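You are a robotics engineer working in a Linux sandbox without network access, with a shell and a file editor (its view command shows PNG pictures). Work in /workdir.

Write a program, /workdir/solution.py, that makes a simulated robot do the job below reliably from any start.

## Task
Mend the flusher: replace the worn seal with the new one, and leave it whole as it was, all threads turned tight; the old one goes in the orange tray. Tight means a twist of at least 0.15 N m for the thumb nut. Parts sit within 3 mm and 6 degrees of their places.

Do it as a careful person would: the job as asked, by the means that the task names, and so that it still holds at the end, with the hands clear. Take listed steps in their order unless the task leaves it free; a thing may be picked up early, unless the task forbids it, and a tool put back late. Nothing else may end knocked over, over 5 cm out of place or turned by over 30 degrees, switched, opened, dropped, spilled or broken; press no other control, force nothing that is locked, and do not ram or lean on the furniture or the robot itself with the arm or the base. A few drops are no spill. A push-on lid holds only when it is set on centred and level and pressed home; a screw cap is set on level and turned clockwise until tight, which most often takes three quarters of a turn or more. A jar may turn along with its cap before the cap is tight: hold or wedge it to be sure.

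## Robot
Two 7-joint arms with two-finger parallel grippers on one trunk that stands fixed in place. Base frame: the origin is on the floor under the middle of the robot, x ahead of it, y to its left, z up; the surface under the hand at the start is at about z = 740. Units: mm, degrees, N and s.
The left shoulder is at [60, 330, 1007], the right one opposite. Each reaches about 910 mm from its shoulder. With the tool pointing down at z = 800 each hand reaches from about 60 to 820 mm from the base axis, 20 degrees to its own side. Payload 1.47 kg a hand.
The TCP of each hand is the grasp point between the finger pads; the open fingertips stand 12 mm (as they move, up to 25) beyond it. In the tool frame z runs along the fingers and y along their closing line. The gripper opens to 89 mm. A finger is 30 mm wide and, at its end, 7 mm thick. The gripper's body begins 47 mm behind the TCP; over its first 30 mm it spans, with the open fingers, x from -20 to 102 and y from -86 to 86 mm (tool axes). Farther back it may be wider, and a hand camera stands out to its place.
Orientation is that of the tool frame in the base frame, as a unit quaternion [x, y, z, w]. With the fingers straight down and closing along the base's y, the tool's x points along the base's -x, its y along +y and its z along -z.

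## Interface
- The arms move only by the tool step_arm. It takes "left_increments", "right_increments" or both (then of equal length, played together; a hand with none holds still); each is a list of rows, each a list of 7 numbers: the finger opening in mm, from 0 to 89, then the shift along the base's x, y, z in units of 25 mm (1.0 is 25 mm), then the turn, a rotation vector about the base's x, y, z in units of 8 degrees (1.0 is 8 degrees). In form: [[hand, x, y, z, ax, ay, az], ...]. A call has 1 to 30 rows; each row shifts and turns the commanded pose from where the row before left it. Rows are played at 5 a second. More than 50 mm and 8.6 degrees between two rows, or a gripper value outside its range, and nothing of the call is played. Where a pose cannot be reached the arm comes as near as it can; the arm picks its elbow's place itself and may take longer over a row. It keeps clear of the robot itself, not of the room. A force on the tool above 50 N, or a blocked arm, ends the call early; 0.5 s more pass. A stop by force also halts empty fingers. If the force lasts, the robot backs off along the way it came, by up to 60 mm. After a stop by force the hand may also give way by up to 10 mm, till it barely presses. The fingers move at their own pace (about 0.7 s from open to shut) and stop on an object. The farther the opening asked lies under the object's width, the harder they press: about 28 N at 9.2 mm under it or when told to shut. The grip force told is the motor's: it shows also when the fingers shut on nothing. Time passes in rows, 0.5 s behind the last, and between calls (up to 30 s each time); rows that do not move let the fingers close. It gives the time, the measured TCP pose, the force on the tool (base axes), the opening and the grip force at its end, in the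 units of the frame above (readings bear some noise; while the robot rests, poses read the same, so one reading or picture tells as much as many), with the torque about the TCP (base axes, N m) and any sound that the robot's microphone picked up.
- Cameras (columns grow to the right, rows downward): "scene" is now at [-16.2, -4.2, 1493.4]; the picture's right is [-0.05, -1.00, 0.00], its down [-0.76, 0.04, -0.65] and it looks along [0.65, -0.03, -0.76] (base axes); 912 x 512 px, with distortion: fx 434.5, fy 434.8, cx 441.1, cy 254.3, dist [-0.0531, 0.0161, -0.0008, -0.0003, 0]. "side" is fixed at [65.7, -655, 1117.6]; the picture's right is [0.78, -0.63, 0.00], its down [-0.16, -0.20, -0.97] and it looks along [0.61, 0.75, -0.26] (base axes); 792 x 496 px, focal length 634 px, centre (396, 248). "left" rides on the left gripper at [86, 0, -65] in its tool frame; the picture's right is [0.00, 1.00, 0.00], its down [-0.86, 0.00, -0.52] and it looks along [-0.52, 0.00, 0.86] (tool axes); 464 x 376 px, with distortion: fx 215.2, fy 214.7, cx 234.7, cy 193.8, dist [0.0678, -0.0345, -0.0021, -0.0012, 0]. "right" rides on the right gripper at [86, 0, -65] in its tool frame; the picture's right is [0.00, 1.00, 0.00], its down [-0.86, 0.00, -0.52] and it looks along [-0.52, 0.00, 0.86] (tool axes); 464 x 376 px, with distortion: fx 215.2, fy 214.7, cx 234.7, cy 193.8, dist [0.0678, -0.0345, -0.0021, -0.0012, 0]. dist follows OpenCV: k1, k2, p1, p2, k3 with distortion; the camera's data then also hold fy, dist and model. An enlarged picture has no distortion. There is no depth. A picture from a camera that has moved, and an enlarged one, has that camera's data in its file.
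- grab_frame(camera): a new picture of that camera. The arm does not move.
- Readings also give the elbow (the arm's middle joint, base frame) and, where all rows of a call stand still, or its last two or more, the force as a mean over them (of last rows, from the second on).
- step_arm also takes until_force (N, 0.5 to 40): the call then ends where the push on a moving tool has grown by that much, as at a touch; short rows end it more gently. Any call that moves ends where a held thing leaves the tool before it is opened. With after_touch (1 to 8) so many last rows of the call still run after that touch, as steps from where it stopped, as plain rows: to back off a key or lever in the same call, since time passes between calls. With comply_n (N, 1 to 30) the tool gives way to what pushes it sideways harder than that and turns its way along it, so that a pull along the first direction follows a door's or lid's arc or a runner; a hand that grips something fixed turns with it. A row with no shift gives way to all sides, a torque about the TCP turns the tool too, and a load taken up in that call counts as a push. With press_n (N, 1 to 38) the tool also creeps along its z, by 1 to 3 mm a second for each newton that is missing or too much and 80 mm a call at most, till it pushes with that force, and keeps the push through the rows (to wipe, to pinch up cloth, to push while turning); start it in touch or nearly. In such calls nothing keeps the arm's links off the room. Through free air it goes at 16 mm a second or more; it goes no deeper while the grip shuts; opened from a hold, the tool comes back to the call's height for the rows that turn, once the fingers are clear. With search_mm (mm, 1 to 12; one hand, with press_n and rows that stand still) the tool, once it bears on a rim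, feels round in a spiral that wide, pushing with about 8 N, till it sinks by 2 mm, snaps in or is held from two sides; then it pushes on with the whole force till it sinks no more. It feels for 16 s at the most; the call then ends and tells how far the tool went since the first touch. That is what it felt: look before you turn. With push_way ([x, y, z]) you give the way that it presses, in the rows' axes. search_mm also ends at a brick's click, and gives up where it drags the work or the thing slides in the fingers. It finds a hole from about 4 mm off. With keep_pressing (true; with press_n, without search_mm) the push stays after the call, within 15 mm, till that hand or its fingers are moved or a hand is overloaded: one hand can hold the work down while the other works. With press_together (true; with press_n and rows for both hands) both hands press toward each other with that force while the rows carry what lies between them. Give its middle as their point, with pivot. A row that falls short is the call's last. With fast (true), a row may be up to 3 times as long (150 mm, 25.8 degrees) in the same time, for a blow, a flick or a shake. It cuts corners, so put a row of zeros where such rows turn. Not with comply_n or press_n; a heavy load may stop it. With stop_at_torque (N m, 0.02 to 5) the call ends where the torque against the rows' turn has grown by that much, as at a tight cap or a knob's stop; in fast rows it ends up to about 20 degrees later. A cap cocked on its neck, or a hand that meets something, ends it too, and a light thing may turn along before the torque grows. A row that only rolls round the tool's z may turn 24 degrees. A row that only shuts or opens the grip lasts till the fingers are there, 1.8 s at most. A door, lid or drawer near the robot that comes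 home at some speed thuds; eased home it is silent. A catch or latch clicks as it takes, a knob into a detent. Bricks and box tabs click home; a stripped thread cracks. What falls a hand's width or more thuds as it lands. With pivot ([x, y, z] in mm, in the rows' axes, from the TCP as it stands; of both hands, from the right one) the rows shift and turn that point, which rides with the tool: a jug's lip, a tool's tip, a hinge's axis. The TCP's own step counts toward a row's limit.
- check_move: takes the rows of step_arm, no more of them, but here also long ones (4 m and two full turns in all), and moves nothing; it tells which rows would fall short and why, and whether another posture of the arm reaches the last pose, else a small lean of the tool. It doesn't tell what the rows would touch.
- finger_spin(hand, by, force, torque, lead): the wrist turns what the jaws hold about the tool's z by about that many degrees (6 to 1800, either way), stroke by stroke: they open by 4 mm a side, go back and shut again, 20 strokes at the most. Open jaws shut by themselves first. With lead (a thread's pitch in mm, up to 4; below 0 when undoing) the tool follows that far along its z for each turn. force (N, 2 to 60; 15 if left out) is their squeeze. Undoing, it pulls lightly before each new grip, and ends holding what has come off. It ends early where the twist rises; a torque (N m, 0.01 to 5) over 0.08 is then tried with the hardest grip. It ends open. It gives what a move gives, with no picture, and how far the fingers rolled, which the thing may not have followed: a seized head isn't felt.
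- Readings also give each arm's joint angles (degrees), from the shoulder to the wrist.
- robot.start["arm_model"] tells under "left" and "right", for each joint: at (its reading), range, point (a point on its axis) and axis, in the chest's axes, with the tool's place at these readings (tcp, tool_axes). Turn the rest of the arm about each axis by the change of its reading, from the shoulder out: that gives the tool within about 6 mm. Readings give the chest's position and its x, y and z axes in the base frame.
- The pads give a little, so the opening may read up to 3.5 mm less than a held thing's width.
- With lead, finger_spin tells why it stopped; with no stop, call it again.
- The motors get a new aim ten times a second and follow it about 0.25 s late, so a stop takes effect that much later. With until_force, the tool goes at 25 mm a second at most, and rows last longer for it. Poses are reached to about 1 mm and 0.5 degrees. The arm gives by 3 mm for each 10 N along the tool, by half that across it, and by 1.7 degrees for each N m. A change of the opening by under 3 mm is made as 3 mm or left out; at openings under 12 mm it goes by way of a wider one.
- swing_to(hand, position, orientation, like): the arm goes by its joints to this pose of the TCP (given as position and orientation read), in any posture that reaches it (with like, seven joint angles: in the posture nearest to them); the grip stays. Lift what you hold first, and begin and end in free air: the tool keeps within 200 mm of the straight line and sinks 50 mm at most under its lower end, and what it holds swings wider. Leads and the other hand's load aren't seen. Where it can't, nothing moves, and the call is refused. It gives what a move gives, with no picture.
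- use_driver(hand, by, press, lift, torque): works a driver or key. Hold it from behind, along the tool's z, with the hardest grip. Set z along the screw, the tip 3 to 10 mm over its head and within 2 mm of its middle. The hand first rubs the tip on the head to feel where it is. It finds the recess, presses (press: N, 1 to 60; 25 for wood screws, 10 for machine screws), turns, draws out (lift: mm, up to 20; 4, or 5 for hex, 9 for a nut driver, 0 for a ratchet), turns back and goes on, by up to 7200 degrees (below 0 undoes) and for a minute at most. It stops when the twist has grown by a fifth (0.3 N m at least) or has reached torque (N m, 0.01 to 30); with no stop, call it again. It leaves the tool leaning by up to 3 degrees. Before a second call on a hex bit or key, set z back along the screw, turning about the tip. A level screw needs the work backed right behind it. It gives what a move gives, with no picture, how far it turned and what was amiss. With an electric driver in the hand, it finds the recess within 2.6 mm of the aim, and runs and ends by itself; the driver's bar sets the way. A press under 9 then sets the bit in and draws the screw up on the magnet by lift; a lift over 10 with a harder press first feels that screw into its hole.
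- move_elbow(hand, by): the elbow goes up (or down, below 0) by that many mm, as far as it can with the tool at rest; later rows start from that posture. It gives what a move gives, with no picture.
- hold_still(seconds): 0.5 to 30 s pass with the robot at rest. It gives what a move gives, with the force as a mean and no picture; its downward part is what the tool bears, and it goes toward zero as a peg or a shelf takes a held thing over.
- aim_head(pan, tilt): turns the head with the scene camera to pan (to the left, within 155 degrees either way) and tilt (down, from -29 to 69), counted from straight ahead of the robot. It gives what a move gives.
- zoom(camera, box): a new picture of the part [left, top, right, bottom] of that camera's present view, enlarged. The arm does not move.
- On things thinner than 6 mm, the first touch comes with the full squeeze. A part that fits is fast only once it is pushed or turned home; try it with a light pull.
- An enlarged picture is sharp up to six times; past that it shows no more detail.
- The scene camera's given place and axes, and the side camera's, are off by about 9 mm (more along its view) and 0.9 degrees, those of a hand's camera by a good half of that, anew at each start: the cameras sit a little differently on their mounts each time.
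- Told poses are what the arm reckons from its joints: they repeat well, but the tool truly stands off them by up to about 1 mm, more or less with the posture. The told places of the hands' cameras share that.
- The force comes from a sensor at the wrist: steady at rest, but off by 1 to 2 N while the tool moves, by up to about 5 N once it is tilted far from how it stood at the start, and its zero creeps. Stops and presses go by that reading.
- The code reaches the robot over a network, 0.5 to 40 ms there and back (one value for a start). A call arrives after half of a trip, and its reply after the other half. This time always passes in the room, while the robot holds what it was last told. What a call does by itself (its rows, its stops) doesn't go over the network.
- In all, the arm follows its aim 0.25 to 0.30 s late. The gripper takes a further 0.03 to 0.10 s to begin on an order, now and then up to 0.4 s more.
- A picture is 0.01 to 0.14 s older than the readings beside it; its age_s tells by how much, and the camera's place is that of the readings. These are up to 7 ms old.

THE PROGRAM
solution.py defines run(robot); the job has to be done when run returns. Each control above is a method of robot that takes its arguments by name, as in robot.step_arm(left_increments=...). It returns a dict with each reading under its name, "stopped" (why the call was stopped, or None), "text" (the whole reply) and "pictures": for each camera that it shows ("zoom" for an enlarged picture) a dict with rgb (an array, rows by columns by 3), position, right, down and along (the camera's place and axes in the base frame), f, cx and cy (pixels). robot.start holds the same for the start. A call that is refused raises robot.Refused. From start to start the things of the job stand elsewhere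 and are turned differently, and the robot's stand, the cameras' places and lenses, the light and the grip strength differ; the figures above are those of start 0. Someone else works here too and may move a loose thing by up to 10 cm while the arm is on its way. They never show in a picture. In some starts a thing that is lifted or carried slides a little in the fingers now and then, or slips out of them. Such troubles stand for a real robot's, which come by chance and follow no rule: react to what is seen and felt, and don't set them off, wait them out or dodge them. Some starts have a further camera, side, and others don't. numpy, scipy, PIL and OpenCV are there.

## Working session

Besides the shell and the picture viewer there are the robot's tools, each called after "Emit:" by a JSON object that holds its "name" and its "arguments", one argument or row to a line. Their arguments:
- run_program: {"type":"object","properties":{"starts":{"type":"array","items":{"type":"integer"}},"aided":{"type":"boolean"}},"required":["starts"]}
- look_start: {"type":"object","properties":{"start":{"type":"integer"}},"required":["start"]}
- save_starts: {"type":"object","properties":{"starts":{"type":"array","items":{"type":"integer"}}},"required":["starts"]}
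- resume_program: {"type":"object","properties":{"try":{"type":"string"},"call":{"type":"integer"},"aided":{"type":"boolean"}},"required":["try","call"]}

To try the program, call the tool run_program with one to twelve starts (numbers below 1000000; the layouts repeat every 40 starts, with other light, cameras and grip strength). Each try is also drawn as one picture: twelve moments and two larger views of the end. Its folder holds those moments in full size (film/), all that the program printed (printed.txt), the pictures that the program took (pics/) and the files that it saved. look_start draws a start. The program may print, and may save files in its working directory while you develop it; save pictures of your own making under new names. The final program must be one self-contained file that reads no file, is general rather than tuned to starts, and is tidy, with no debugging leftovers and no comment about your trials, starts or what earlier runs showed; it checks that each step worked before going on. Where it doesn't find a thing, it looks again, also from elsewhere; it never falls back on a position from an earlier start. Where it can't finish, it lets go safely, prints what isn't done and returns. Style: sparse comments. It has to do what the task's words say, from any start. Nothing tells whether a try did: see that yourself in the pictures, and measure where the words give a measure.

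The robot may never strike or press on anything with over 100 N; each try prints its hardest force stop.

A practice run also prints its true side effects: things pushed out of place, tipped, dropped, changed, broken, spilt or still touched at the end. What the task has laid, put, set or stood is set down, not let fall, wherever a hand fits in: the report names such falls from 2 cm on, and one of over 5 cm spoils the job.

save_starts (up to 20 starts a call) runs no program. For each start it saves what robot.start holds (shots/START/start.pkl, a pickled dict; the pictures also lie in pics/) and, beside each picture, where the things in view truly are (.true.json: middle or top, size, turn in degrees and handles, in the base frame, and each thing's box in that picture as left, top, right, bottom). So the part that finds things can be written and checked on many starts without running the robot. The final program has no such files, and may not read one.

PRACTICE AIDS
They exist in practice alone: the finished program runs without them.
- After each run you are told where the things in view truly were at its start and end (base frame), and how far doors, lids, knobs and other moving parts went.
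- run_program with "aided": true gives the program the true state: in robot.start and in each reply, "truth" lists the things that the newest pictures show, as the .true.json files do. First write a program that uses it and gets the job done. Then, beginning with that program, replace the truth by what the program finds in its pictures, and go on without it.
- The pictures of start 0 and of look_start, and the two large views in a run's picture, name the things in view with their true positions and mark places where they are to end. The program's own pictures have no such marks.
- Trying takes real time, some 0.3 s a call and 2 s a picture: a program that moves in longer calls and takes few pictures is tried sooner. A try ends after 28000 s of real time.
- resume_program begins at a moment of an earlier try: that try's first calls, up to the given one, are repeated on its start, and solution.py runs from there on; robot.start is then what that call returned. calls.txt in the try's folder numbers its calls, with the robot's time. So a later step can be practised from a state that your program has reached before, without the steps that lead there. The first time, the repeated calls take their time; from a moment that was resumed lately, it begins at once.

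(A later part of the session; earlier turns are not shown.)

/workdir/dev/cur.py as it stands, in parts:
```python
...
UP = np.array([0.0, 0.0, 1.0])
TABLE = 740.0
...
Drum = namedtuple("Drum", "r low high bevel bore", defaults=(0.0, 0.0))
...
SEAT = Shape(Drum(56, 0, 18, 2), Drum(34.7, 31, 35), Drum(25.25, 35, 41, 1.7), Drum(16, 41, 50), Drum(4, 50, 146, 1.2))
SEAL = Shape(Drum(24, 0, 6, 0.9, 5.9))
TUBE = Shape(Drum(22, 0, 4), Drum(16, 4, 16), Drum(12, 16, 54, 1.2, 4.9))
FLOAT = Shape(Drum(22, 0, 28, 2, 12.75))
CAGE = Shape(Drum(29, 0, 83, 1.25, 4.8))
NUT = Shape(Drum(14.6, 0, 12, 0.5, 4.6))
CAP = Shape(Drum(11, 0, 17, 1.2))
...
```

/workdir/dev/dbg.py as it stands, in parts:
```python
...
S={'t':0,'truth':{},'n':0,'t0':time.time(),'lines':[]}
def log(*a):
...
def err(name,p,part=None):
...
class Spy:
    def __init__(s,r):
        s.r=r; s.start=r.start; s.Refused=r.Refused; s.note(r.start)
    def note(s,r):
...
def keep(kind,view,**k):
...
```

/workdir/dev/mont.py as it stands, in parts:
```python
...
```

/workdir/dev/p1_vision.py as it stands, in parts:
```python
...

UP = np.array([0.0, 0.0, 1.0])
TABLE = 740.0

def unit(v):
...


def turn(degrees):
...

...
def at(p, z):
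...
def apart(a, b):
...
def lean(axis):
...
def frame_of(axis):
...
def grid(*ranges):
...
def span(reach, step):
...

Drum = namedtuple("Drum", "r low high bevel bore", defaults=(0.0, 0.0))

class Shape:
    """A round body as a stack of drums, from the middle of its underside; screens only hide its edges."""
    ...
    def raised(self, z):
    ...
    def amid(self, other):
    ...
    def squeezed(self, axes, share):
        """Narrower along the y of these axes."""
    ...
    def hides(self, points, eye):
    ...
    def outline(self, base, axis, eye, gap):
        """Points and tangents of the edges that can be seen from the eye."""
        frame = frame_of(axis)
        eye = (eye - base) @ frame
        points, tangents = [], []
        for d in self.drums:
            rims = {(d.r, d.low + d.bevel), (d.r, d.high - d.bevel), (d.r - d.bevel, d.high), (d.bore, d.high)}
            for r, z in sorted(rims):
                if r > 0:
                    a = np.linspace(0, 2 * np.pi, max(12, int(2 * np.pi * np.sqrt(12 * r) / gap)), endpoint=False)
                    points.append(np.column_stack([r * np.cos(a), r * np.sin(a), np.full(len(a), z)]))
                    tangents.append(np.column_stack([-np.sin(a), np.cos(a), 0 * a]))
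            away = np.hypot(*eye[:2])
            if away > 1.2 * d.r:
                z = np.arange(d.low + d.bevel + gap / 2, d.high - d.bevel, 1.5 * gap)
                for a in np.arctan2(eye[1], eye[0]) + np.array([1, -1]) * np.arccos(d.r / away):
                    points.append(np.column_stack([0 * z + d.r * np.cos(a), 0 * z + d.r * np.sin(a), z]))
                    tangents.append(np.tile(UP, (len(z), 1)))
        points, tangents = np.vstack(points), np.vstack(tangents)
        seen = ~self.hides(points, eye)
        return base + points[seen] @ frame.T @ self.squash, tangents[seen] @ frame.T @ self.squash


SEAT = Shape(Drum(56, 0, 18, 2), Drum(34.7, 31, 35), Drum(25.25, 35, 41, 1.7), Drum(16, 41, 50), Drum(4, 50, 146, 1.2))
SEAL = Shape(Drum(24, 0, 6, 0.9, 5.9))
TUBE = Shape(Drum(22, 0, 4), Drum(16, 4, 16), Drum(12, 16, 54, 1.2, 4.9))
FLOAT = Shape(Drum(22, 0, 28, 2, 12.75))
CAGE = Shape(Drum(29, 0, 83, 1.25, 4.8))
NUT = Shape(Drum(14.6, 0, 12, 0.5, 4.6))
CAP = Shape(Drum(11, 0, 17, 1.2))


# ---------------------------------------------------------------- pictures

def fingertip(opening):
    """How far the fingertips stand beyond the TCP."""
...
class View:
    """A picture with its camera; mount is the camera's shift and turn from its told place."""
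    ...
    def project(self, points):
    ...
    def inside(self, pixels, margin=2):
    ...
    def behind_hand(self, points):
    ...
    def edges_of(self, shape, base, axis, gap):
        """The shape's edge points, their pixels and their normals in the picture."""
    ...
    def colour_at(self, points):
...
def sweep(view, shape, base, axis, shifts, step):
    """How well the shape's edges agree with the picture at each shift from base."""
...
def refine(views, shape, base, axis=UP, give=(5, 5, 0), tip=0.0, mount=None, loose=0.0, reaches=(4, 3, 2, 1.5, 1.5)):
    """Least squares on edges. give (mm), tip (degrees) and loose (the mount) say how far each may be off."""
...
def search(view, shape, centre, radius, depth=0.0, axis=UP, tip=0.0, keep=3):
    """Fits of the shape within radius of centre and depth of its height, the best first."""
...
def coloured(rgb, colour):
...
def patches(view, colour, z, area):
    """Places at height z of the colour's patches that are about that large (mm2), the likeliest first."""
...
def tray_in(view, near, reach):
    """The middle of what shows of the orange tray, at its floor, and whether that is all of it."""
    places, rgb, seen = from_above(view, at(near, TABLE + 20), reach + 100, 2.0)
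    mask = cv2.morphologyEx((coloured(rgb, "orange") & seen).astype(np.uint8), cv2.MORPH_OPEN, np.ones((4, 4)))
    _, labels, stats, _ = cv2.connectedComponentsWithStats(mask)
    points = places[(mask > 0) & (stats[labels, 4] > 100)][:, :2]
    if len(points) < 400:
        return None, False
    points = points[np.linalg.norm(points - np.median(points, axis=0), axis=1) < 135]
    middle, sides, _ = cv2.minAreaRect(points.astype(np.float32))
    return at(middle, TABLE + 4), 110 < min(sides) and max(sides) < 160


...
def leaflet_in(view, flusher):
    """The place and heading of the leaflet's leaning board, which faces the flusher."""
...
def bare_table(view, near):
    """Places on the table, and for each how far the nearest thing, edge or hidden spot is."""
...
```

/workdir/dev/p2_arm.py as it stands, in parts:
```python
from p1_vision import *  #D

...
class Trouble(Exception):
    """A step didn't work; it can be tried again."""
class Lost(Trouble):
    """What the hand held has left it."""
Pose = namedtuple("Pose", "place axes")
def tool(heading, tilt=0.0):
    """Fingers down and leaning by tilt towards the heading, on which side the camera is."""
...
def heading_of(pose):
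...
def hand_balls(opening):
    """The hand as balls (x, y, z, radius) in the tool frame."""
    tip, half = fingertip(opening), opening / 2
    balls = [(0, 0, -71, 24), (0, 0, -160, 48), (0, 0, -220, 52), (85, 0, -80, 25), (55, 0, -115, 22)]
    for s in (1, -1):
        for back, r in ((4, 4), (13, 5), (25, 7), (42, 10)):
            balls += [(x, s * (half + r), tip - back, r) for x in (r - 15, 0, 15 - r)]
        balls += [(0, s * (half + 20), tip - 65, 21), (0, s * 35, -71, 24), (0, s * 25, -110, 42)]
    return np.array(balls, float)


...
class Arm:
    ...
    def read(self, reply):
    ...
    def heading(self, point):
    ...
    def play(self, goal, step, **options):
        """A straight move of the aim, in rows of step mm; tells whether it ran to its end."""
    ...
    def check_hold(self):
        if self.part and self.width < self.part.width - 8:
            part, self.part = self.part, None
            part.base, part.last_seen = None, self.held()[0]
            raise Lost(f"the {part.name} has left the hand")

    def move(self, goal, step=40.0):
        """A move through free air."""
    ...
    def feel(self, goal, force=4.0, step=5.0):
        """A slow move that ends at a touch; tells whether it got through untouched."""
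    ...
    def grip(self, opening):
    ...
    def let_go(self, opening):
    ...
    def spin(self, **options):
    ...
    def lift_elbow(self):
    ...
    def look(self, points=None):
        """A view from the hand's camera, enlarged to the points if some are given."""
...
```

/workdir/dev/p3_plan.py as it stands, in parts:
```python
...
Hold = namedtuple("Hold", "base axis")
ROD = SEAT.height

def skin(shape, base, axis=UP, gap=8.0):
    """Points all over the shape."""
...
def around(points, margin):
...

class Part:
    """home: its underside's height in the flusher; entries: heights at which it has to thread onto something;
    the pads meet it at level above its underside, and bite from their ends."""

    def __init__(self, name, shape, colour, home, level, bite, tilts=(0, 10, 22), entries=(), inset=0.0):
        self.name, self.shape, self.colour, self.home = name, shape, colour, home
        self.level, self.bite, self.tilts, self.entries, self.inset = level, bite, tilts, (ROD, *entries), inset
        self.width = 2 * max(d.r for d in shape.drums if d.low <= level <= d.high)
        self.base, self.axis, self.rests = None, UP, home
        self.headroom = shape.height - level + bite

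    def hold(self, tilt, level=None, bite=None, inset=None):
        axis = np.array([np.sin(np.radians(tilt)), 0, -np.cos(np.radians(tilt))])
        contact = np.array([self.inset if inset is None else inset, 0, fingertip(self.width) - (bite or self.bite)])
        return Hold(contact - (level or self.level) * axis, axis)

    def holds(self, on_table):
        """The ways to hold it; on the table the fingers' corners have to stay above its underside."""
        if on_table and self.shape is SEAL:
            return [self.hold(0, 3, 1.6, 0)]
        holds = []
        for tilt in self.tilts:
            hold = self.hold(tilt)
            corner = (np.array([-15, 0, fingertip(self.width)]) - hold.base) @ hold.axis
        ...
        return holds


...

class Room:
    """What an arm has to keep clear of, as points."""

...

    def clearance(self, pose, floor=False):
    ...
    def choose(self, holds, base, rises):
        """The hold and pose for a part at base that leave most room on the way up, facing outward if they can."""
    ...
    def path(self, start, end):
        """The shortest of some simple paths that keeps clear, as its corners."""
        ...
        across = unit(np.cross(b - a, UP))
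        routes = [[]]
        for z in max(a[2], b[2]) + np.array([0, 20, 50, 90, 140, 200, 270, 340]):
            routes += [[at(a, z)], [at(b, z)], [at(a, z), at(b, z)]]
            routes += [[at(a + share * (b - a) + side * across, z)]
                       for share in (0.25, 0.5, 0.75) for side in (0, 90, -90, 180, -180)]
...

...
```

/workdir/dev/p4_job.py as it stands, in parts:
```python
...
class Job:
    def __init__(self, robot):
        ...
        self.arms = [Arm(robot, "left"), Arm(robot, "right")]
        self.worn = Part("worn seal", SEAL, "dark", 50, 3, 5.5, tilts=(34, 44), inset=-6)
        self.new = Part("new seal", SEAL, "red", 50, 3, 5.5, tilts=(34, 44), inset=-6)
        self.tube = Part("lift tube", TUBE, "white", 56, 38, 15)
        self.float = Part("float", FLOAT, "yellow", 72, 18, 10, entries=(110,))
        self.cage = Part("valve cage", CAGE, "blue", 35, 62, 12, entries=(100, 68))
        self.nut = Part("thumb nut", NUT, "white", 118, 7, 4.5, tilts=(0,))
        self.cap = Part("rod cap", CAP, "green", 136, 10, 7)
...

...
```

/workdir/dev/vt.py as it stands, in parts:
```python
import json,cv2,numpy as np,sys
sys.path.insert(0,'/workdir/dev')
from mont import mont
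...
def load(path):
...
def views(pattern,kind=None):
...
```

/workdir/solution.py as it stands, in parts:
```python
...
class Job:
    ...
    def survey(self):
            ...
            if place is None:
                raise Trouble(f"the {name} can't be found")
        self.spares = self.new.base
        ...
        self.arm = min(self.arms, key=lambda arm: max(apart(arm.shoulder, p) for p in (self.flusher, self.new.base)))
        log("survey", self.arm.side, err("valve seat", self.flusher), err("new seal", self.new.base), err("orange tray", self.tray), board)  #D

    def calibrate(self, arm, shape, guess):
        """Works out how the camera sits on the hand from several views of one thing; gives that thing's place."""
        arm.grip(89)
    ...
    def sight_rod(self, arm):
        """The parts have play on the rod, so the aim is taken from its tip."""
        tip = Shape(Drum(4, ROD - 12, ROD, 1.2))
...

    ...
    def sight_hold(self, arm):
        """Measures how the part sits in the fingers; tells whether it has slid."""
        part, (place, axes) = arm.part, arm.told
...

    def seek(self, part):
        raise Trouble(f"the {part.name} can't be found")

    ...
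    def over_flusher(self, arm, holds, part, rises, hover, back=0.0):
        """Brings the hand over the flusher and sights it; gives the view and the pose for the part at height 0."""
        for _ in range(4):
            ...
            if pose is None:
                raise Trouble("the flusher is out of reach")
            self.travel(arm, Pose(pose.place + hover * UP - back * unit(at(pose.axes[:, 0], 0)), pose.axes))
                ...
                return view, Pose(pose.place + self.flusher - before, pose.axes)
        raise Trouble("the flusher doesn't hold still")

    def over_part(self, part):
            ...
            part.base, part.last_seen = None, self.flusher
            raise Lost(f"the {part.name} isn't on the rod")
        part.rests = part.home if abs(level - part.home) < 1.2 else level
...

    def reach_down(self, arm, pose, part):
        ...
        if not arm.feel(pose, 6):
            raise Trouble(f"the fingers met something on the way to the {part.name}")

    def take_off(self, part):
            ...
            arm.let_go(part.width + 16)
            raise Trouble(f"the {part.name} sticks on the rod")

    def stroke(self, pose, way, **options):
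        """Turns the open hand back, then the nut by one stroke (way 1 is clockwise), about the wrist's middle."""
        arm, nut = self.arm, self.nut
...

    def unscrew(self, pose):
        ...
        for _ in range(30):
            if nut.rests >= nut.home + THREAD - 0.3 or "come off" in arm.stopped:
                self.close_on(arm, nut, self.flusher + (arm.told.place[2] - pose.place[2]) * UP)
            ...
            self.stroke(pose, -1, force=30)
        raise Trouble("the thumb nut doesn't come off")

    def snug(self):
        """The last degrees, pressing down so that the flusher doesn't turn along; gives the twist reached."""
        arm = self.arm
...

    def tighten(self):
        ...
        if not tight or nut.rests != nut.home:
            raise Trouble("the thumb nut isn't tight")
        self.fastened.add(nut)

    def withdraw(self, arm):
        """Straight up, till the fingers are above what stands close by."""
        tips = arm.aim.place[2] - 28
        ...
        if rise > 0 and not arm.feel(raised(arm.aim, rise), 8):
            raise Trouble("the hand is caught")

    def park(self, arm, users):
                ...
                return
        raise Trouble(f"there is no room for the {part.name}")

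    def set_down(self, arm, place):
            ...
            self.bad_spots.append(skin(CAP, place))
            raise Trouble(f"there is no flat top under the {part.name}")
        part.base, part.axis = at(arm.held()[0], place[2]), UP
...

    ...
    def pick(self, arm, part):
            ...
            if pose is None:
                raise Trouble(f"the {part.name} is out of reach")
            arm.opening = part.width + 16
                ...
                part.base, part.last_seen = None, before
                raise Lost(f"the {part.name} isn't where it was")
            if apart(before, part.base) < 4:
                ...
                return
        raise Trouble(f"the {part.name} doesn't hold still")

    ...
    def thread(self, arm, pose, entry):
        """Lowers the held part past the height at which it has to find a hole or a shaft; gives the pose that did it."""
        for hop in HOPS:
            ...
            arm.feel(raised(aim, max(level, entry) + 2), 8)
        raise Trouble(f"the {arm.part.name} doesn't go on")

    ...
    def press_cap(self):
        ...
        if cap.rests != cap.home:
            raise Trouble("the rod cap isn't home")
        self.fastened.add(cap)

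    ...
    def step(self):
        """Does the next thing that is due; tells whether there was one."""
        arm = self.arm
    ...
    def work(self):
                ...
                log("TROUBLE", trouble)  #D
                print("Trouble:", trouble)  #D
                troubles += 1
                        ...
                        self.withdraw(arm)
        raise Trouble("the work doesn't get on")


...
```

```bash
cd /workdir/runs; awk '$1>=156 && $1<=161' 017_start10/trace.txt | cut -c1-175; awk '$1>=166 && $1<=169' 017_start10/trace.txt | cut -c1-175; echo; awk '$1>=151 && $1<=156' 017_start20/trace.txt | cut -c1-175;  awk '$1>=161 && $1<=165' 017_start20/trace.txt | cut -c1-175; grep -E "survey|mount" 017_start1[03]/log.txt | cut -c1-200; grep -E "cage" 017_start22/log.txt | cut -c1-150
```

```text
156 403.3 step_arm right n24 g64 d[   0.2   -0.1 -115.2] p[697.3, -100.7, 811.4] F[0.0, 1.2, 0.5] T[-0.21, 0.02, -0.01] w63.9 j[ -8.  48.  26.  84.  20.  43. -90.] None []
157 405.0 step_arm right n1 g36 d[0. 0. 0.] p[697.9, -101.0, 811.9] F[2.1, 0.0, 2.0] T[-0.27, -0.07, -0.05] w43.9 j[ -8.  48.  26.  85.  20.  43. -90.] None []
158 406.0 step_arm right n21 g36 d[  0.   0. 105.] p[697.8, -101.0, 811.9] F[0.6, 0.6, 0.8] T[-0.2, -0.07, -0.06] w43.9 j[ -8.  48.  26.  84.  20.  43. -90.] stopped in row 2 
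159 407.0 step_arm right n21 g36 d[  0.    0.  104.2] p[697.6, -101.1, 813.8] F[0.5, 1.0, 0.1] T[-0.26, -0.09, -0.08] w43.9 j[ -8.  48.  26.  84.  20.  43. -90.] stopped in ro
160 409.1 step_arm right n21 g36 d[  0.    0.  102.3] p[697.6, -100.7, 840.9] F[1.7, 0.1, 1.2] T[-0.26, -0.06, -0.05] w43.9 j[ -8.  46.  26.  84.  20.  46. -89.] stopped in ro
161 410.0 step_arm right n1 g64 d[0. 0. 0.] p[697.2, -100.1, 840.0] F[-0.7, 1.2, 0.5] T[-0.22, -0.08, -0.08] w63.9 j[ -8.  46.  26.  84.  20.  46. -88.] None []
166 416.3 step_arm right n1 g64 d[ 0.5 -0.9  0. ] p[697.9, -101.1, 926.3] F[-0.8, 1.2, 0.5] T[-0.22, -0.09, -0.09] w63.9 j[ -9.  39.  27.  80.  20.  55. -84.] None []
167 421.6 step_arm right n24 g64 d[  -0.1    0.1 -115.2] p[697.5, -101.2, 810.8] F[-0.7, 1.4, 0.7] T[-0.26, -0.08, -0.08] w63.9 j[ -8.  49.  27.  85.  20.  43. -90.] None []
168 423.3 step_arm right n1 g36 d[0. 0. 0.] p[697.7, -101.3, 811.3] F[-0.5, 0.9, 0.9] T[-0.2, -0.06, -0.05] w43.9 j[ -8.  48.  27.  85.  20.  43. -90.] None []
169 428.1 step_arm right n21 g36 d[  0.   0. 105.] p[697.5, -101.4, 916.3] F[-0.6, 1.4, 0.8] T[-0.27, -0.07, -0.08] w43.9 j[ -9.  40.  28.  82.  19.  53. -84.] None []

151 401.5 step_arm left n24 g64 d[   0.    -0.1 -118.3] p[689.5, 129.1, 810.0] F[-0.2, -0.3, 0.2] T[0.05, 0.01, 0.04] w64.1 j[ 17.  35.   0. 112.  -6.  -1.   6.] None []
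152 403.0 step_arm left n1 g36 d[0. 0. 0.] p[689.3, 128.6, 810.1] F[0.3, -2.8, 0.0] T[0.02, 0.03, 0.03] w43.1 j[ 16.  35.   1. 113.  -6.  -1.   6.] None []
153 404.1 step_arm left n22 g36 d[  0.    0.  106.7] p[689.2, 128.6, 810.2] F[0.3, -1.4, 0.0] T[0.01, 0.04, 0.02] w43.1 j[ 16.  35.   0. 113.  -6.  -1.   6.] stopped in row 3 
154 405.3 step_arm left n22 g36 d[  0.    0.  105.9] p[689.6, 128.6, 817.4] F[-0.3, -1.6, 0.5] T[0.06, -0.02, 0.06] w43.1 j[ 16.  34.   1. 113.  -6.  -0.   6.] stopped in row 
155 406.4 step_arm left n20 g36 d[ 0.   0.  98.7] p[689.2, 128.7, 819.5] F[0.4, -1.8, 0.2] T[0.09, 0.07, 0.06] w43.1 j[ 16.  33.   1. 113.  -6.   0.   6.] stopped in row 3 (le
156 407.4 step_arm left n1 g64 d[0. 0. 0.] p[689.3, 129.6, 819.4] F[0.2, -0.8, 0.4] T[0.12, 0.07, 0.07] w63.6 j[ 16.  33.   1. 113.  -6.   0.   6.] None []
161 414.5 step_arm left n1 g64 d[-0.1  0.   0. ] p[689.6, 129.9, 926.2] F[0.1, -0.4, -0.2] T[0.07, 0.0, 0.05] w63.6 j[ 14.  21.   4. 111.  -5.  14.   4.] None []
162 419.7 step_arm left n23 g64 d[  -0.1   -0.1 -113.9] p[689.4, 129.5, 811.7] F[0.0, -0.7, -0.1] T[0.1, 0.01, 0.07] w63.6 j[ 16.  34.   0. 113.  -6.  -1.   6.] None []
163 421.5 step_arm left n1 g36 d[0. 0. 0.] p[689.1, 128.9, 812.2] F[0.1, -1.1, 0.3] T[0.09, 0.02, 0.07] w43.1 j[ 16.  34.   1. 113.  -6.  -1.   6.] None []
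164 422.9 step_arm left n21 g36 d[  0.   0. 103.] p[689.1, 128.9, 822.5] F[0.1, -1.4, -0.5] T[0.06, -0.03, 0.06] w43.1 j[ 16.  33.   1. 113.  -6.   0.   5.] stopped in row 5 (
165 424.3 step_arm left n19 g36 d[ 0.   0.  93.6] p[689.0, 129.0, 834.0] F[-0.5, -1.2, 0.4] T[0.06, 0.05, 0.05] w43.1 j[ 16.  31.   1. 113.  -6.   2.   5.] stopped in row 5 (l
017_start10/log.txt:[6 10s] survey right err [ 4.1 -8.4] err [ 9.5 -8.1] err [15.9 -6.8] (([ 551.8, -160.8,  740. ]), (183.0))
017_start10/log.txt:[17 34s] mount [ 0.2 -5.2  0.5 -0.  -0.1  0.2] 0.69 err [-0.3  0.4]
017_start13/log.txt:[5 8s] survey right err [-18.6  -1.1] err [-11.9   1.5] err [-12.1   1.5] (([ 533.3, -146.8,  740. ]), (179.0))
017_start13/log.txt:[16 33s] mount [-2.2 -1.   0.2 -0.3  0.1 -0.5] 0.65 err [-0.  -0.7]
[96 313s]   level valve cage -0.71 0.76
[99 319s]   grip valve cage 57.7 [-0.5 -0.2  0. ]
[103 328s]   hold valve cage 0.75 [ 1.4 -0.1  0. ] | 0.76 [ 1.6 -0.1 -0. ] [-0.2  0.1  0. ]  true err [ 0.6 -0.5 -0.1]
[106 334s]   down valve cage -0.0 [ 0.7 -0.2  0.3]
[109 336s]   sight valve cage 5 [0.8, 0.32, 0.31] err [-0.6 -0.2  0.5]
[246 522s]   sight valve cage 5 [0.07, 0.05, 0.05] err [ 30.5 -50.3   0.5]
[247 522s]   sight valve cage 30 [0.17, 0.16, 0.16] err [-24.6 -59.    0.5]
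[247 522s] TROUBLE the valve cage isn't where it was
[247 522s] TROUBLE the valve cage can't be found
[247 522s] TROUBLE the valve cage can't be found
[247 522s] TROUBLE the valve cage can't be found
```

View /workdir/runs/017_start13/film.png

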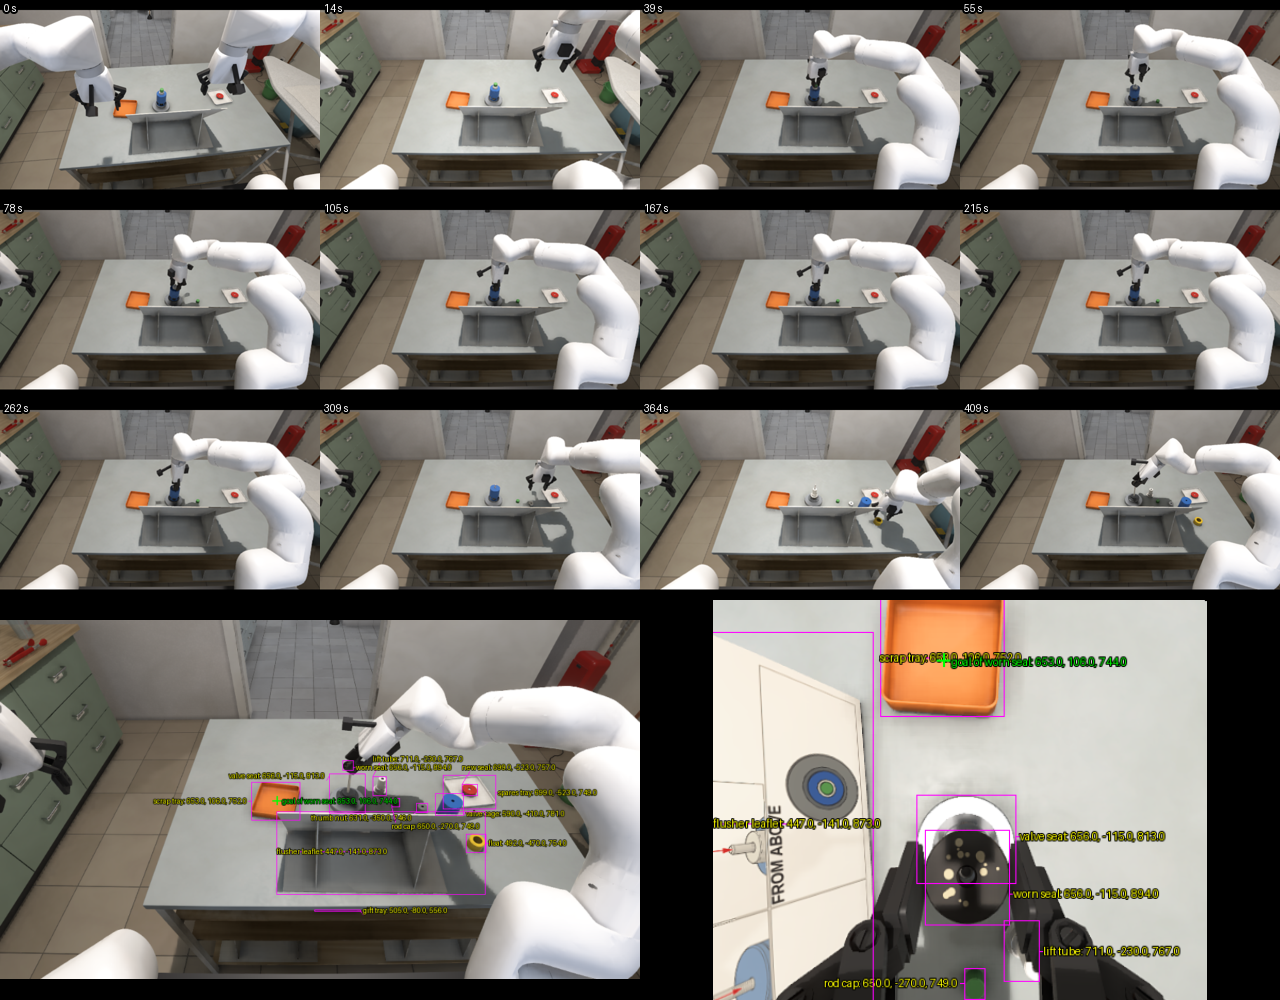

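```bash
cd /workdir/dev; cat > t8.py <<'E'
import sys; sys.path.insert(0,'/workdir/dev')
from p3_plan import *
from vt import *
import time
SH={'worn seal':(SEAL,50),'new seal':(SEAL,50),'lift tube':(TUBE,56),'float':(FLOAT,72),'valve cage':(CAGE,35),'thumb nut':(NUT,118),'rod cap':(CAP,136)}
res={}
for v,d in views('/workdir/runs/017_start*/views.pkl','level'):
    st=d['stack']; fl=d['flusher']
    built=lambda but=None: sum((SH[n][0].raised(z) for n,z in st if n!=but),SEAT)
    wide=[(n,z) for n,z in st if SH[n][0].radius>20][-1]
    last=st[-1][0]
    shapes=[built(), SH[wide[0]][0].raised(wide[1]).amid(built(wide[0])), built(last).amid(Shape(Drum(SH[last][0].radius,SH[last][1],ROD+20)))]
    out=[]
    for s in shapes:
        f=search(v,s,fl+[1.5,-1,0],4,keep=2)[0]; out+=[f.score,apart(f.base,fl)]
    # level
    shape,home=SH[d['name']]; rests=dict(st)[d['name']]
    levels=np.arange(home-2,ROD+3,0.8)
    shifts=grid(span(2,0.8),span(2,0.8),[0.0])
    def best(level,give):
        s=shape.amid(built(d['name']).raised(-level)); sc=sweep(v,s,fl+level*UP,UP,shifts,0.8)
        return sc.max(),s,fl+level*UP+shifts[sc.argmax()]
    c=sorted((best(l,2) for l in levels),key=lambda x:x[0])[-3:]
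    free=max((refine([v],s,b,give=(1,1,2)) for _,s,b in c),key=lambda f:f.score)
    _,s,b=best(rests,0); fix=refine([v],s,b,give=(1,1,0.05))
    out+=[free.score,free.base[2]-TABLE-rests,fix.score,apart(fix.base,fl)]
    res.setdefault(d['name'],[]).append(out)
print('built s,d | wide s,d | rest s,d | free s,dz | fix s,off')
for k,r in res.items():
    r=np.array(r); print(k,len(r)); print('  min',r.min(0)); print('  med',np.median(r,0)); print('  max',r.max(0), 'free-fix max',(r[:,6]-r[:,8]).max().round(2))
E
time python3 t8.py
```

```text
built s,d | wide s,d | rest s,d | free s,dz | fix s,off
rod cap 18
  min [ 0.48  0.    0.59  0.01  0.49  0.01  0.6  -0.59  0.6   0.03]
  med [0.66 0.   0.76 0.03 0.67 0.03 0.69 0.22 0.68 0.08]
  max [0.71 0.08 0.84 0.7  0.75 0.67 0.73 0.68 0.72 0.64] free-fix max 0.02
thumb nut 30
  min [ 0.41  0.05  0.58  0.06  0.51  0.06  0.5  -1.1   0.48  0.03]
  med [0.55 0.39 0.75 0.52 0.69 0.48 0.56 0.2  0.56 0.31]
  max [0.71 0.89 0.82 0.97 0.82 0.93 0.66 1.52 0.66 0.74] free-fix max 0.04
valve cage 18
  min [ 0.45  0.13  0.53  0.16  0.57  0.04  0.74 -1.27  0.54  0.16]
  med [ 0.62  0.56  0.75  0.6   0.69  0.2   0.77 -0.02  0.75  0.6 ]
  max [0.73 1.43 0.79 1.44 0.88 1.05 0.8  0.29 0.79 1.43] free-fix max 0.23
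float 20
  min [ 0.44  0.03  0.68  0.15  0.52  0.06  0.71 -1.09  0.68  0.14]
  med [0.56 0.33 0.79 0.8  0.63 0.37 0.81 0.01 0.79 0.81]
  max [0.7  1.45 0.85 1.57 0.7  1.62 0.85 0.46 0.85 1.57] free-fix max 0.13
lift tube 19
  min [ 0.4   0.05  0.65  0.04  0.49  0.09  0.68 -0.94  0.65  0.04]
  med [0.6  0.43 0.72 0.48 0.62 0.25 0.73 0.25 0.72 0.49]
  max [0.73 0.89 0.78 0.96 0.7  0.65 0.78 0.72 0.78 0.96] free-fix max 0.07
worn seal 13
  min [ 0.48  0.06  0.6   0.17  0.7   0.08  0.47 -1.71  0.6   0.17]
  med [ 0.64  0.48  0.77  0.54  0.81  0.47  0.78 -0.2   0.77  0.54]
  max [0.79 1.49 0.81 1.79 0.86 1.62 0.82 6.91 0.81 1.79] free-fix max 0.17
new seal 12
  min [ 0.47  0.04  0.45  0.09  0.75  0.02  0.6  -3.96  0.48  0.09]
  med [ 0.62  0.23  0.79  0.47  0.8   0.37  0.8  -0.43  0.79  0.48]
  max [0.71 0.62 0.84 0.86 0.88 0.73 0.86 4.18 0.84 0.86] free-fix max 0.3
real	0m36.034s
user	0m35.742s
sys	0m0.416s
```

```bash
cd /workdir/dev; cat > t9.py <<'E'
import sys; sys.path.insert(0,'/workdir/dev')
from p3_plan import *
from vt import *
SH={'worn seal':(SEAL,50),'new seal':(SEAL,50),'lift tube':(TUBE,56),'float':(FLOAT,72),'valve cage':(CAGE,35),'thumb nut':(NUT,118),'rod cap':(CAP,136)}
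for v,d in views('/workdir/runs/017_start*/views.pkl','level'):
    if d['name'] not in('new seal','worn seal'): continue
    st=d['stack']; fl=d['flusher']
    built=lambda but=None: sum((SH[n][0].raised(z) for n,z in st if n!=but),SEAT)
    shape,home=SH[d['name']]; rests=dict(st)[d['name']]
    shifts=grid(span(2,0.5),span(2,0.5),[0.0])
    out=[]
    for level in (47,48.5,50,51.5,53,56,60):
        s=shape.amid(built(d['name']).raised(-level)); sc=sweep(v,s,fl+level*UP,UP,shifts,0.5)
        out.append(refine([v],s,fl+level*UP+shifts[sc.argmax()],give=(1,1,0.05)).score)
    print(d['file'],d['n'],d['name'],round(rests,1),np.array(out))
E
python3 t9.py
```

```text
017_start10 154 worn seal 50 [0.51 0.7  0.8  0.63 0.54 0.4  0.35]
017_start10 165 worn seal 50 [0.5  0.64 0.79 0.66 0.54 0.42 0.32]
017_start13 155 worn seal 50 [0.57 0.78 0.77 0.57 0.52 0.4  0.3 ]
017_start15 150 worn seal 50 [0.57 0.81 0.76 0.57 0.53 0.39 0.33]
017_start15 195 new seal 50.0 [0.57 0.81 0.82 0.57 0.44 0.39 0.32]
017_start16 151 worn seal 50 [0.47 0.64 0.73 0.57 0.49 0.36 0.3 ]
017_start16 198 new seal 50.0 [0.54 0.72 0.77 0.59 0.56 0.39 0.32]
017_start16 201 new seal 52.6 [0.52 0.64 0.8  0.67 0.54 0.38 0.33]
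017_start16 226 new seal 50.0 [0.51 0.66 0.78 0.65 0.55 0.4  0.31]
017_start16 229 new seal 54.0 [0.51 0.66 0.79 0.64 0.43 0.37 0.32]
017_start16 254 new seal 50.0 [0.52 0.72 0.77 0.59 0.55 0.4  0.32]
017_start18 152 worn seal 50 [0.54 0.75 0.77 0.57 0.53 0.38 0.36]
017_start19 148 worn seal 50 [0.57 0.7  0.81 0.64 0.57 0.41 0.33]
017_start19 196 new seal 50.0 [0.58 0.71 0.84 0.67 0.57 0.4  0.32]
017_start20 149 worn seal 50 [0.67 0.77 0.6  0.53 0.48 0.41 0.3 ]
017_start20 160 worn seal 48.3 [0.6  0.76 0.62 0.51 0.38 0.38 0.33]
017_start20 209 new seal 50.0 [0.54 0.76 0.8  0.56 0.4  0.37 0.31]
017_start21 151 worn seal 50 [0.54 0.78 0.75 0.55 0.5  0.44 0.34]
017_start21 198 new seal 50.0 [0.53 0.72 0.83 0.61 0.55 0.48 0.41]
017_start22 149 worn seal 50 [0.54 0.72 0.77 0.58 0.45 0.4  0.36]
017_start22 195 new seal 50.0 [0.56 0.72 0.82 0.65 0.56 0.45 0.39]
017_start23 150 worn seal 50 [0.57 0.76 0.73 0.56 0.53 0.4  0.31]
017_start23 223 new seal 50.0 [0.57 0.77 0.78 0.58 0.56 0.33 0.33]
017_start24 150 worn seal 50 [0.53 0.71 0.79 0.64 0.59 0.41 0.34]
017_start24 196 new seal 50.0 [0.55 0.73 0.83 0.67 0.61 0.45 0.37]
```

```bash
cd /workdir/dev; python3 - <<'E'
def sub(f,a,b):
    s=open(f).read(); assert s.count(a)==1,(f,a,s.count(a)); open(f,'w').write(s.replace(a,b))
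f='p1_vision.py'
sub(f,'''Drum = namedtuple("Drum", "r low high bevel bore", defaults=(0.0, 0.0))''','''# bore and mouth: the radii of the holes in its upper and its lower face
Drum = namedtuple("Drum", "r low high bevel bore mouth", defaults=(0.0, 0.0, 0.0))''')
sub(f,'''            rims = {(d.r, d.low + d.bevel), (d.r, d.high - d.bevel), (d.r - d.bevel, d.high), (d.bore, d.high)}
''','''            rims = {(d.mouth, d.low), (d.r, d.low + d.bevel), (d.r, d.high - d.bevel), (d.r - d.bevel, d.high),
                    (d.bore, d.high)}
''')
sub(f,'''SEAL = Shape(Drum(24, 0, 6, 0.9, 5.9))
TUBE = Shape(Drum(22, 0, 4), Drum(16, 4, 16), Drum(12, 16, 54, 1.2, 4.9))
FLOAT = Shape(Drum(22, 0, 28, 2, 12.75))
CAGE = Shape(Drum(29, 0, 83, 1.25, 4.8))
NUT = Shape(Drum(14.6, 0, 12, 0.5, 4.6))
CAP = Shape(Drum(11, 0, 17, 1.2))
''','''SEAL = Shape(Drum(24, 0, 6, 0.9, 5.9, 5.9))
TUBE = Shape(Drum(22, 0, 4, 0, 0, 4.9), Drum(16, 4, 16), Drum(12, 16, 54, 1.2, 4.9))
FLOAT = Shape(Drum(22, 0, 28, 2, 12.75, 12.75))
CAGE = Shape(Drum(29, 0, 83, 1.25, 4.8, 26))
NUT = Shape(Drum(14.6, 0, 12, 0.5, 4.6, 4.6))
CAP = Shape(Drum(11, 0, 17, 1.2, 0, 4.4))
''')
f='p2_arm.py'
sub(f,'''            part.base, part.last_seen = None, self.held()[0]
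''','''            part.lose(self.held()[0])
''')
sub(f,'''(85, 0, -80, 25), (55, 0, -115, 22)]''','''(85, 0, -80, 25), (55, 0, -115, 22),
             (-45, 0, -115, 26)]''')
s=open('p3_plan.py').read()
a=s.index('class Part:'); b=s.index('class Room:')
s=s[:a]+'''def tilt_of(axis):
    """How far the tool has to lean for this axis of its frame to point up."""
    return float(np.degrees(np.arctan2(axis[0], -axis[2])))


def low_corner(tilt, opening):
    """The fingertips' lowest point in the tool frame."""
    return np.array([-15 * np.clip(tilt / 20, -1, 1), 0, fingertip(opening)])


def pose_for(hold, base, heading):
    """The tool's pose in which what it holds stands upright at base."""
    axes = tool(heading, tilt_of(hold.axis))
    return Pose(base - axes @ hold.base, axes)


class Part:
    """home: its underside's height in the flusher; entries: heights at which it has to thread onto something.
    The pads meet it at level above its underside, bite from their ends and inset from their middles."""

    def __init__(self, name, shape, colour, home, level, bite, tilts=(0, 10, 22), entries=(), inset=0.0):
        self.name, self.shape, self.colour, self.home = name, shape, colour, home
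        self.level, self.bite, self.tilts, self.entries, self.inset = level, bite, tilts, (ROD, *entries), inset
        self.width = 2 * max(d.r for d in shape.drums if d.low <= level <= d.high)
        self.reversible = shape.drums[0].bore == shape.drums[0].mouth
        self.base, self.axis, self.last_seen = None, UP, None
        self.rests, self.offset = home, np.zeros(3)
        self.checked = self.fast = True

    def lose(self, near):
        self.base, self.last_seen = None, near

    def middle(self, base, axis):
        return base + self.shape.height / 2 * axis

    def floor(self):
        return skin(self.shape, self.base, self.axis)[:, 2].min()

    def resting(self, spot, axis):
        """Its base when it rests on the spot with its axis that way."""
        base = spot - self.shape.height / 2 * axis
        return base + (spot[2] - skin(self.shape, base, axis)[:, 2].min()) * UP

    def tumbles(self):
        """The ways its axis can point once it has fallen over."""
        if self.shape is SEAL:
            return []
        slope = (self.shape.drums[-1].r - self.shape.drums[0].r) / (self.shape.height - 4)
        ways = np.radians(np.arange(0, 180 if self.reversible else 360, 15))
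        return [unit([np.cos(a), np.sin(a), slope]) for a in ways] + [-UP] * (not self.reversible)

    def shows(self, view, shape, base, axis):
        """Whether the picture has its colour there."""
        frame = frame_of(axis)
        points = skin(shape, base, axis, 3.0)
        points = points[~shape.hides((points - base) @ frame, (view.eye - base) @ frame) & ~view.behind_hand(points)]
        points = points[view.inside(view.project(points))]
        return len(points) > 10 and coloured(view.colour_at(points), self.colour).mean() > 0.3

    def holds(self, on_floor=False):
        """The ways to hold it upright. Only a seal that isn't on a floor has room for the fingertips below it."""
        holds = []
        for tilt in self.tilts + (0,) * (on_floor and self.shape is SEAL):
            axis = np.array([np.sin(np.radians(tilt)), 0, -np.cos(np.radians(tilt))])
            corner = low_corner(tilt, self.width)
            base = np.array([self.inset, 0, corner[2] - self.bite]) - self.level * axis
            if self.shape is not SEAL:
                base -= max(2 - (corner - base) @ axis, 0) * axis
            elif on_floor:
                base = corner - 1.2 * axis
            holds.append(Hold(base, axis))
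        return holds

    def held_at(self, pose, base, axis):
        """The hold that fingers at this pose get; they draw the part to their middle."""
        hold = Hold((base - pose.place) @ pose.axes, axis @ pose.axes)
        if self.reversible and hold.axis[2] > 0:
            hold = Hold(hold.base + self.shape.height * hold.axis, -hold.axis)
        return Hold(hold.base * [1, 0, 1], unit(hold.axis * [1, 0, 1]))

    def stance(self, hold):
        """The hold by which to put it down, and how far it is from upright then: the hand leans only so far."""
        quarter = next(q for q in (0, 90, -90, 180) if -42 < tilt_of(turn([0, q, 0]) @ hold.axis) < 67)
        up, middle = turn([0, quarter, 0]) @ hold.axis, self.middle(*hold)
        return Hold(middle + ((skin(self.shape, *hold) - middle) @ up).min() * up, up), abs(quarter)

    def righting_grasps(self, outward):
        """Poses in which to take it once it has fallen over, first those from which it can be stood up."""
        lying = abs(self.axis[2]) < 0.7
        point = self.base + self.axis * (self.level if lying else min(self.shape.height / 2, 15))
        along = np.degrees(np.arctan2(self.axis[1], self.axis[0])) - outward if lying else 0.0
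        poses = []
        for tilt in (54, -36, 64, -26, 20, 0):
            for swing in sorted(((along + 180) % 360 - 180, along % 360 - 180), key=abs):
                if abs(swing) < 125:
                    axes = tool(outward + swing, tilt)
                    tip = at(point, max(point[2] - 10, self.floor() + 2))
                    poses.append(Pose(tip - axes @ low_corner(tilt, self.width), axes))
        return sorted(poses, key=lambda pose: self.stance(self.held_at(pose, self.base, self.axis))[1])


'''+s[b:]
s=s.replace('''        routes = [[]]
        for z in max(a[2], b[2]) + np.array([0, 20, 50, 90, 140, 200, 270, 340]):
            routes += [[at(a, z)], [at(b, z)], [at(a, z), at(b, z)]]
''','''        routes = [[]]
        for z in max(a[2], b[2]) + np.array([0, 20, 50, 90, 140, 200, 270, 340]):
            routes += [[at(a, z)], [at(b, z)], [at(a, z), at(b, z)]]
''')
open('p3_plan.py','w').write(s)
E
cat > p4_job.py <<'E'
from p3_plan import *  #D
from dbg import log, err, Spy, keep, save_state, restore  #D


# ---------------------------------------------------------------- the job

SURE = 0.38
HOVER = 62.0
TRAY = Shape(Drum(92, 0, 25))
PITCH, THREAD, STROKE, TIGHT = 1.25, 8.0, 150.0, 0.15
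HOPS = [r * np.array([np.cos(a), np.sin(a), 0]) for r, n in ((0, 1), (0.9, 5), (1.8, 8))
        for a in r + np.linspace(0, 2 * np.pi, n, endpoint=False)]


class Job:
    def __init__(self, robot):
        self.robot = robot
        self.arms = [Arm(robot, "left"), Arm(robot, "right")]
        self.worn = Part("worn seal", SEAL, "dark", 50, 3, 5.5, tilts=(34, 44), inset=-6)
        self.new = Part("new seal", SEAL, "red", 50, 3, 5.5, tilts=(34, 44), inset=-6)
        self.tube = Part("lift tube", TUBE, "white", 56, 38, 15)
        self.float = Part("float", FLOAT, "yellow", 72, 18, 10, entries=(110,))
        self.cage = Part("valve cage", CAGE, "blue", 35, 62, 12, entries=(100, 68))
        self.nut = Part("thumb nut", NUT, "white", 118, 7, 4.5, tilts=(0,))
        self.cap = Part("rod cap", CAP, "green", 136, 10, 7)
        self.wanted = [self.new, self.tube, self.float, self.cage, self.nut, self.cap]
        self.stack = [self.worn, *self.wanted[1:]]
        self.parts = [self.worn, *self.wanted]
        self.flusher = self.tray = self.spares = self.arm = self.table = None
        self.leaflet = np.zeros((0, 3))
        self.bad_spots, self.false_finds = [], []

    def other(self, arm):
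        return self.arms[arm is self.arms[0]]

    def built(self, but=None):
        return sum((p.shape.raised(p.rests) for p in self.stack if p is not but), SEAT)

    def loose(self):
        held = [arm.part for arm in self.arms]
        return [p for p in self.parts if p not in self.stack and p not in held]

    def discarded(self):
        return self.worn in self.loose() and self.worn.base is not None and apart(self.worn.base, self.tray) < 38

    def things(self, but=()):
        points = [self.leaflet] + [skin(p.shape, p.base, p.axis) for p in self.loose()
                                   if p not in but and p.base is not None]
        if "flusher" not in but:
            points.append(skin(self.built(), self.flusher))
        for name, place in (("tray", self.tray), ("spares", self.spares)):
            if name not in but:
                points.append(skin(TRAY, at(place, TABLE), gap=12.0))
        return points

    def room(self, arm, but=(), opening=None):
        other = self.other(arm)
        balls = other.balls(other.told, 89)
        ways = unit(grid(*[[-1, 0, 1]] * 3))
        return Room(arm, self.things(but) + [(balls[:, None, :3] + balls[:, None, 3:] * ways).reshape(-1, 3)], opening)

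    # ------------------------------------------------------------ getting about

    def travel(self, arm, goal):
        """Through free air, and by feel wherever it goes down among the things on the table."""
        self.give_way(self.other(arm))
        for pose in self.room(arm).path(arm.aim, goal):
            if pose.place[2] > min(arm.aim.place[2] - 15, TABLE + 130):
                arm.move(pose, 28.0 if arm.part else 42.0)
            elif not arm.feel(pose, 7):
                self.bad_spots.append(at(pose.place, TABLE)[None])
                arm.feel(raised(arm.aim, 30), 7)
                raise Trouble("something is in the hand's way")
            arm.lift_elbow()

    def aside(self, arm):
        place = arm.shoulder + [270, np.sign(arm.shoulder[1]) * 120, 125]
        return Pose(place, tool(arm.heading(place)))

    def give_way(self, arm):
        if np.linalg.norm(arm.aim.place - self.aside(arm).place) > 20:
            for pose in self.room(arm).path(arm.aim, self.aside(arm)):
                arm.move(pose)

    def withdraw(self, arm):
        """Straight up, till the fingers are above what stands close by."""
        points = np.vstack(self.things())
        close = points[np.linalg.norm((points - arm.aim.place)[:, :2], axis=1) < 50]
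        rise = close[:, 2].max(initial=TABLE + 15) + 40 - arm.aim.place[2]
        if rise > 0 and not any(arm.feel(goal, 8) for goal in [raised(arm.aim, rise)] * 2):
            raise Trouble("the hand is caught")

    def vantage(self, arm, point, swing=0.0):
        """A free pose at the point or above it, from which the camera sees what lies below."""
        room = self.room(arm)
        poses = (Pose(point + z * UP, tool(arm.heading(point), tilt) @ turn([0, 0, swing]))
                 for z in (0, 70, 140) for tilt in (0, 10, 20, 32))
        return next((pose for pose in poses if room.clearance(pose) > 8), None)

    # ------------------------------------------------------------ finding things

    def survey(self):
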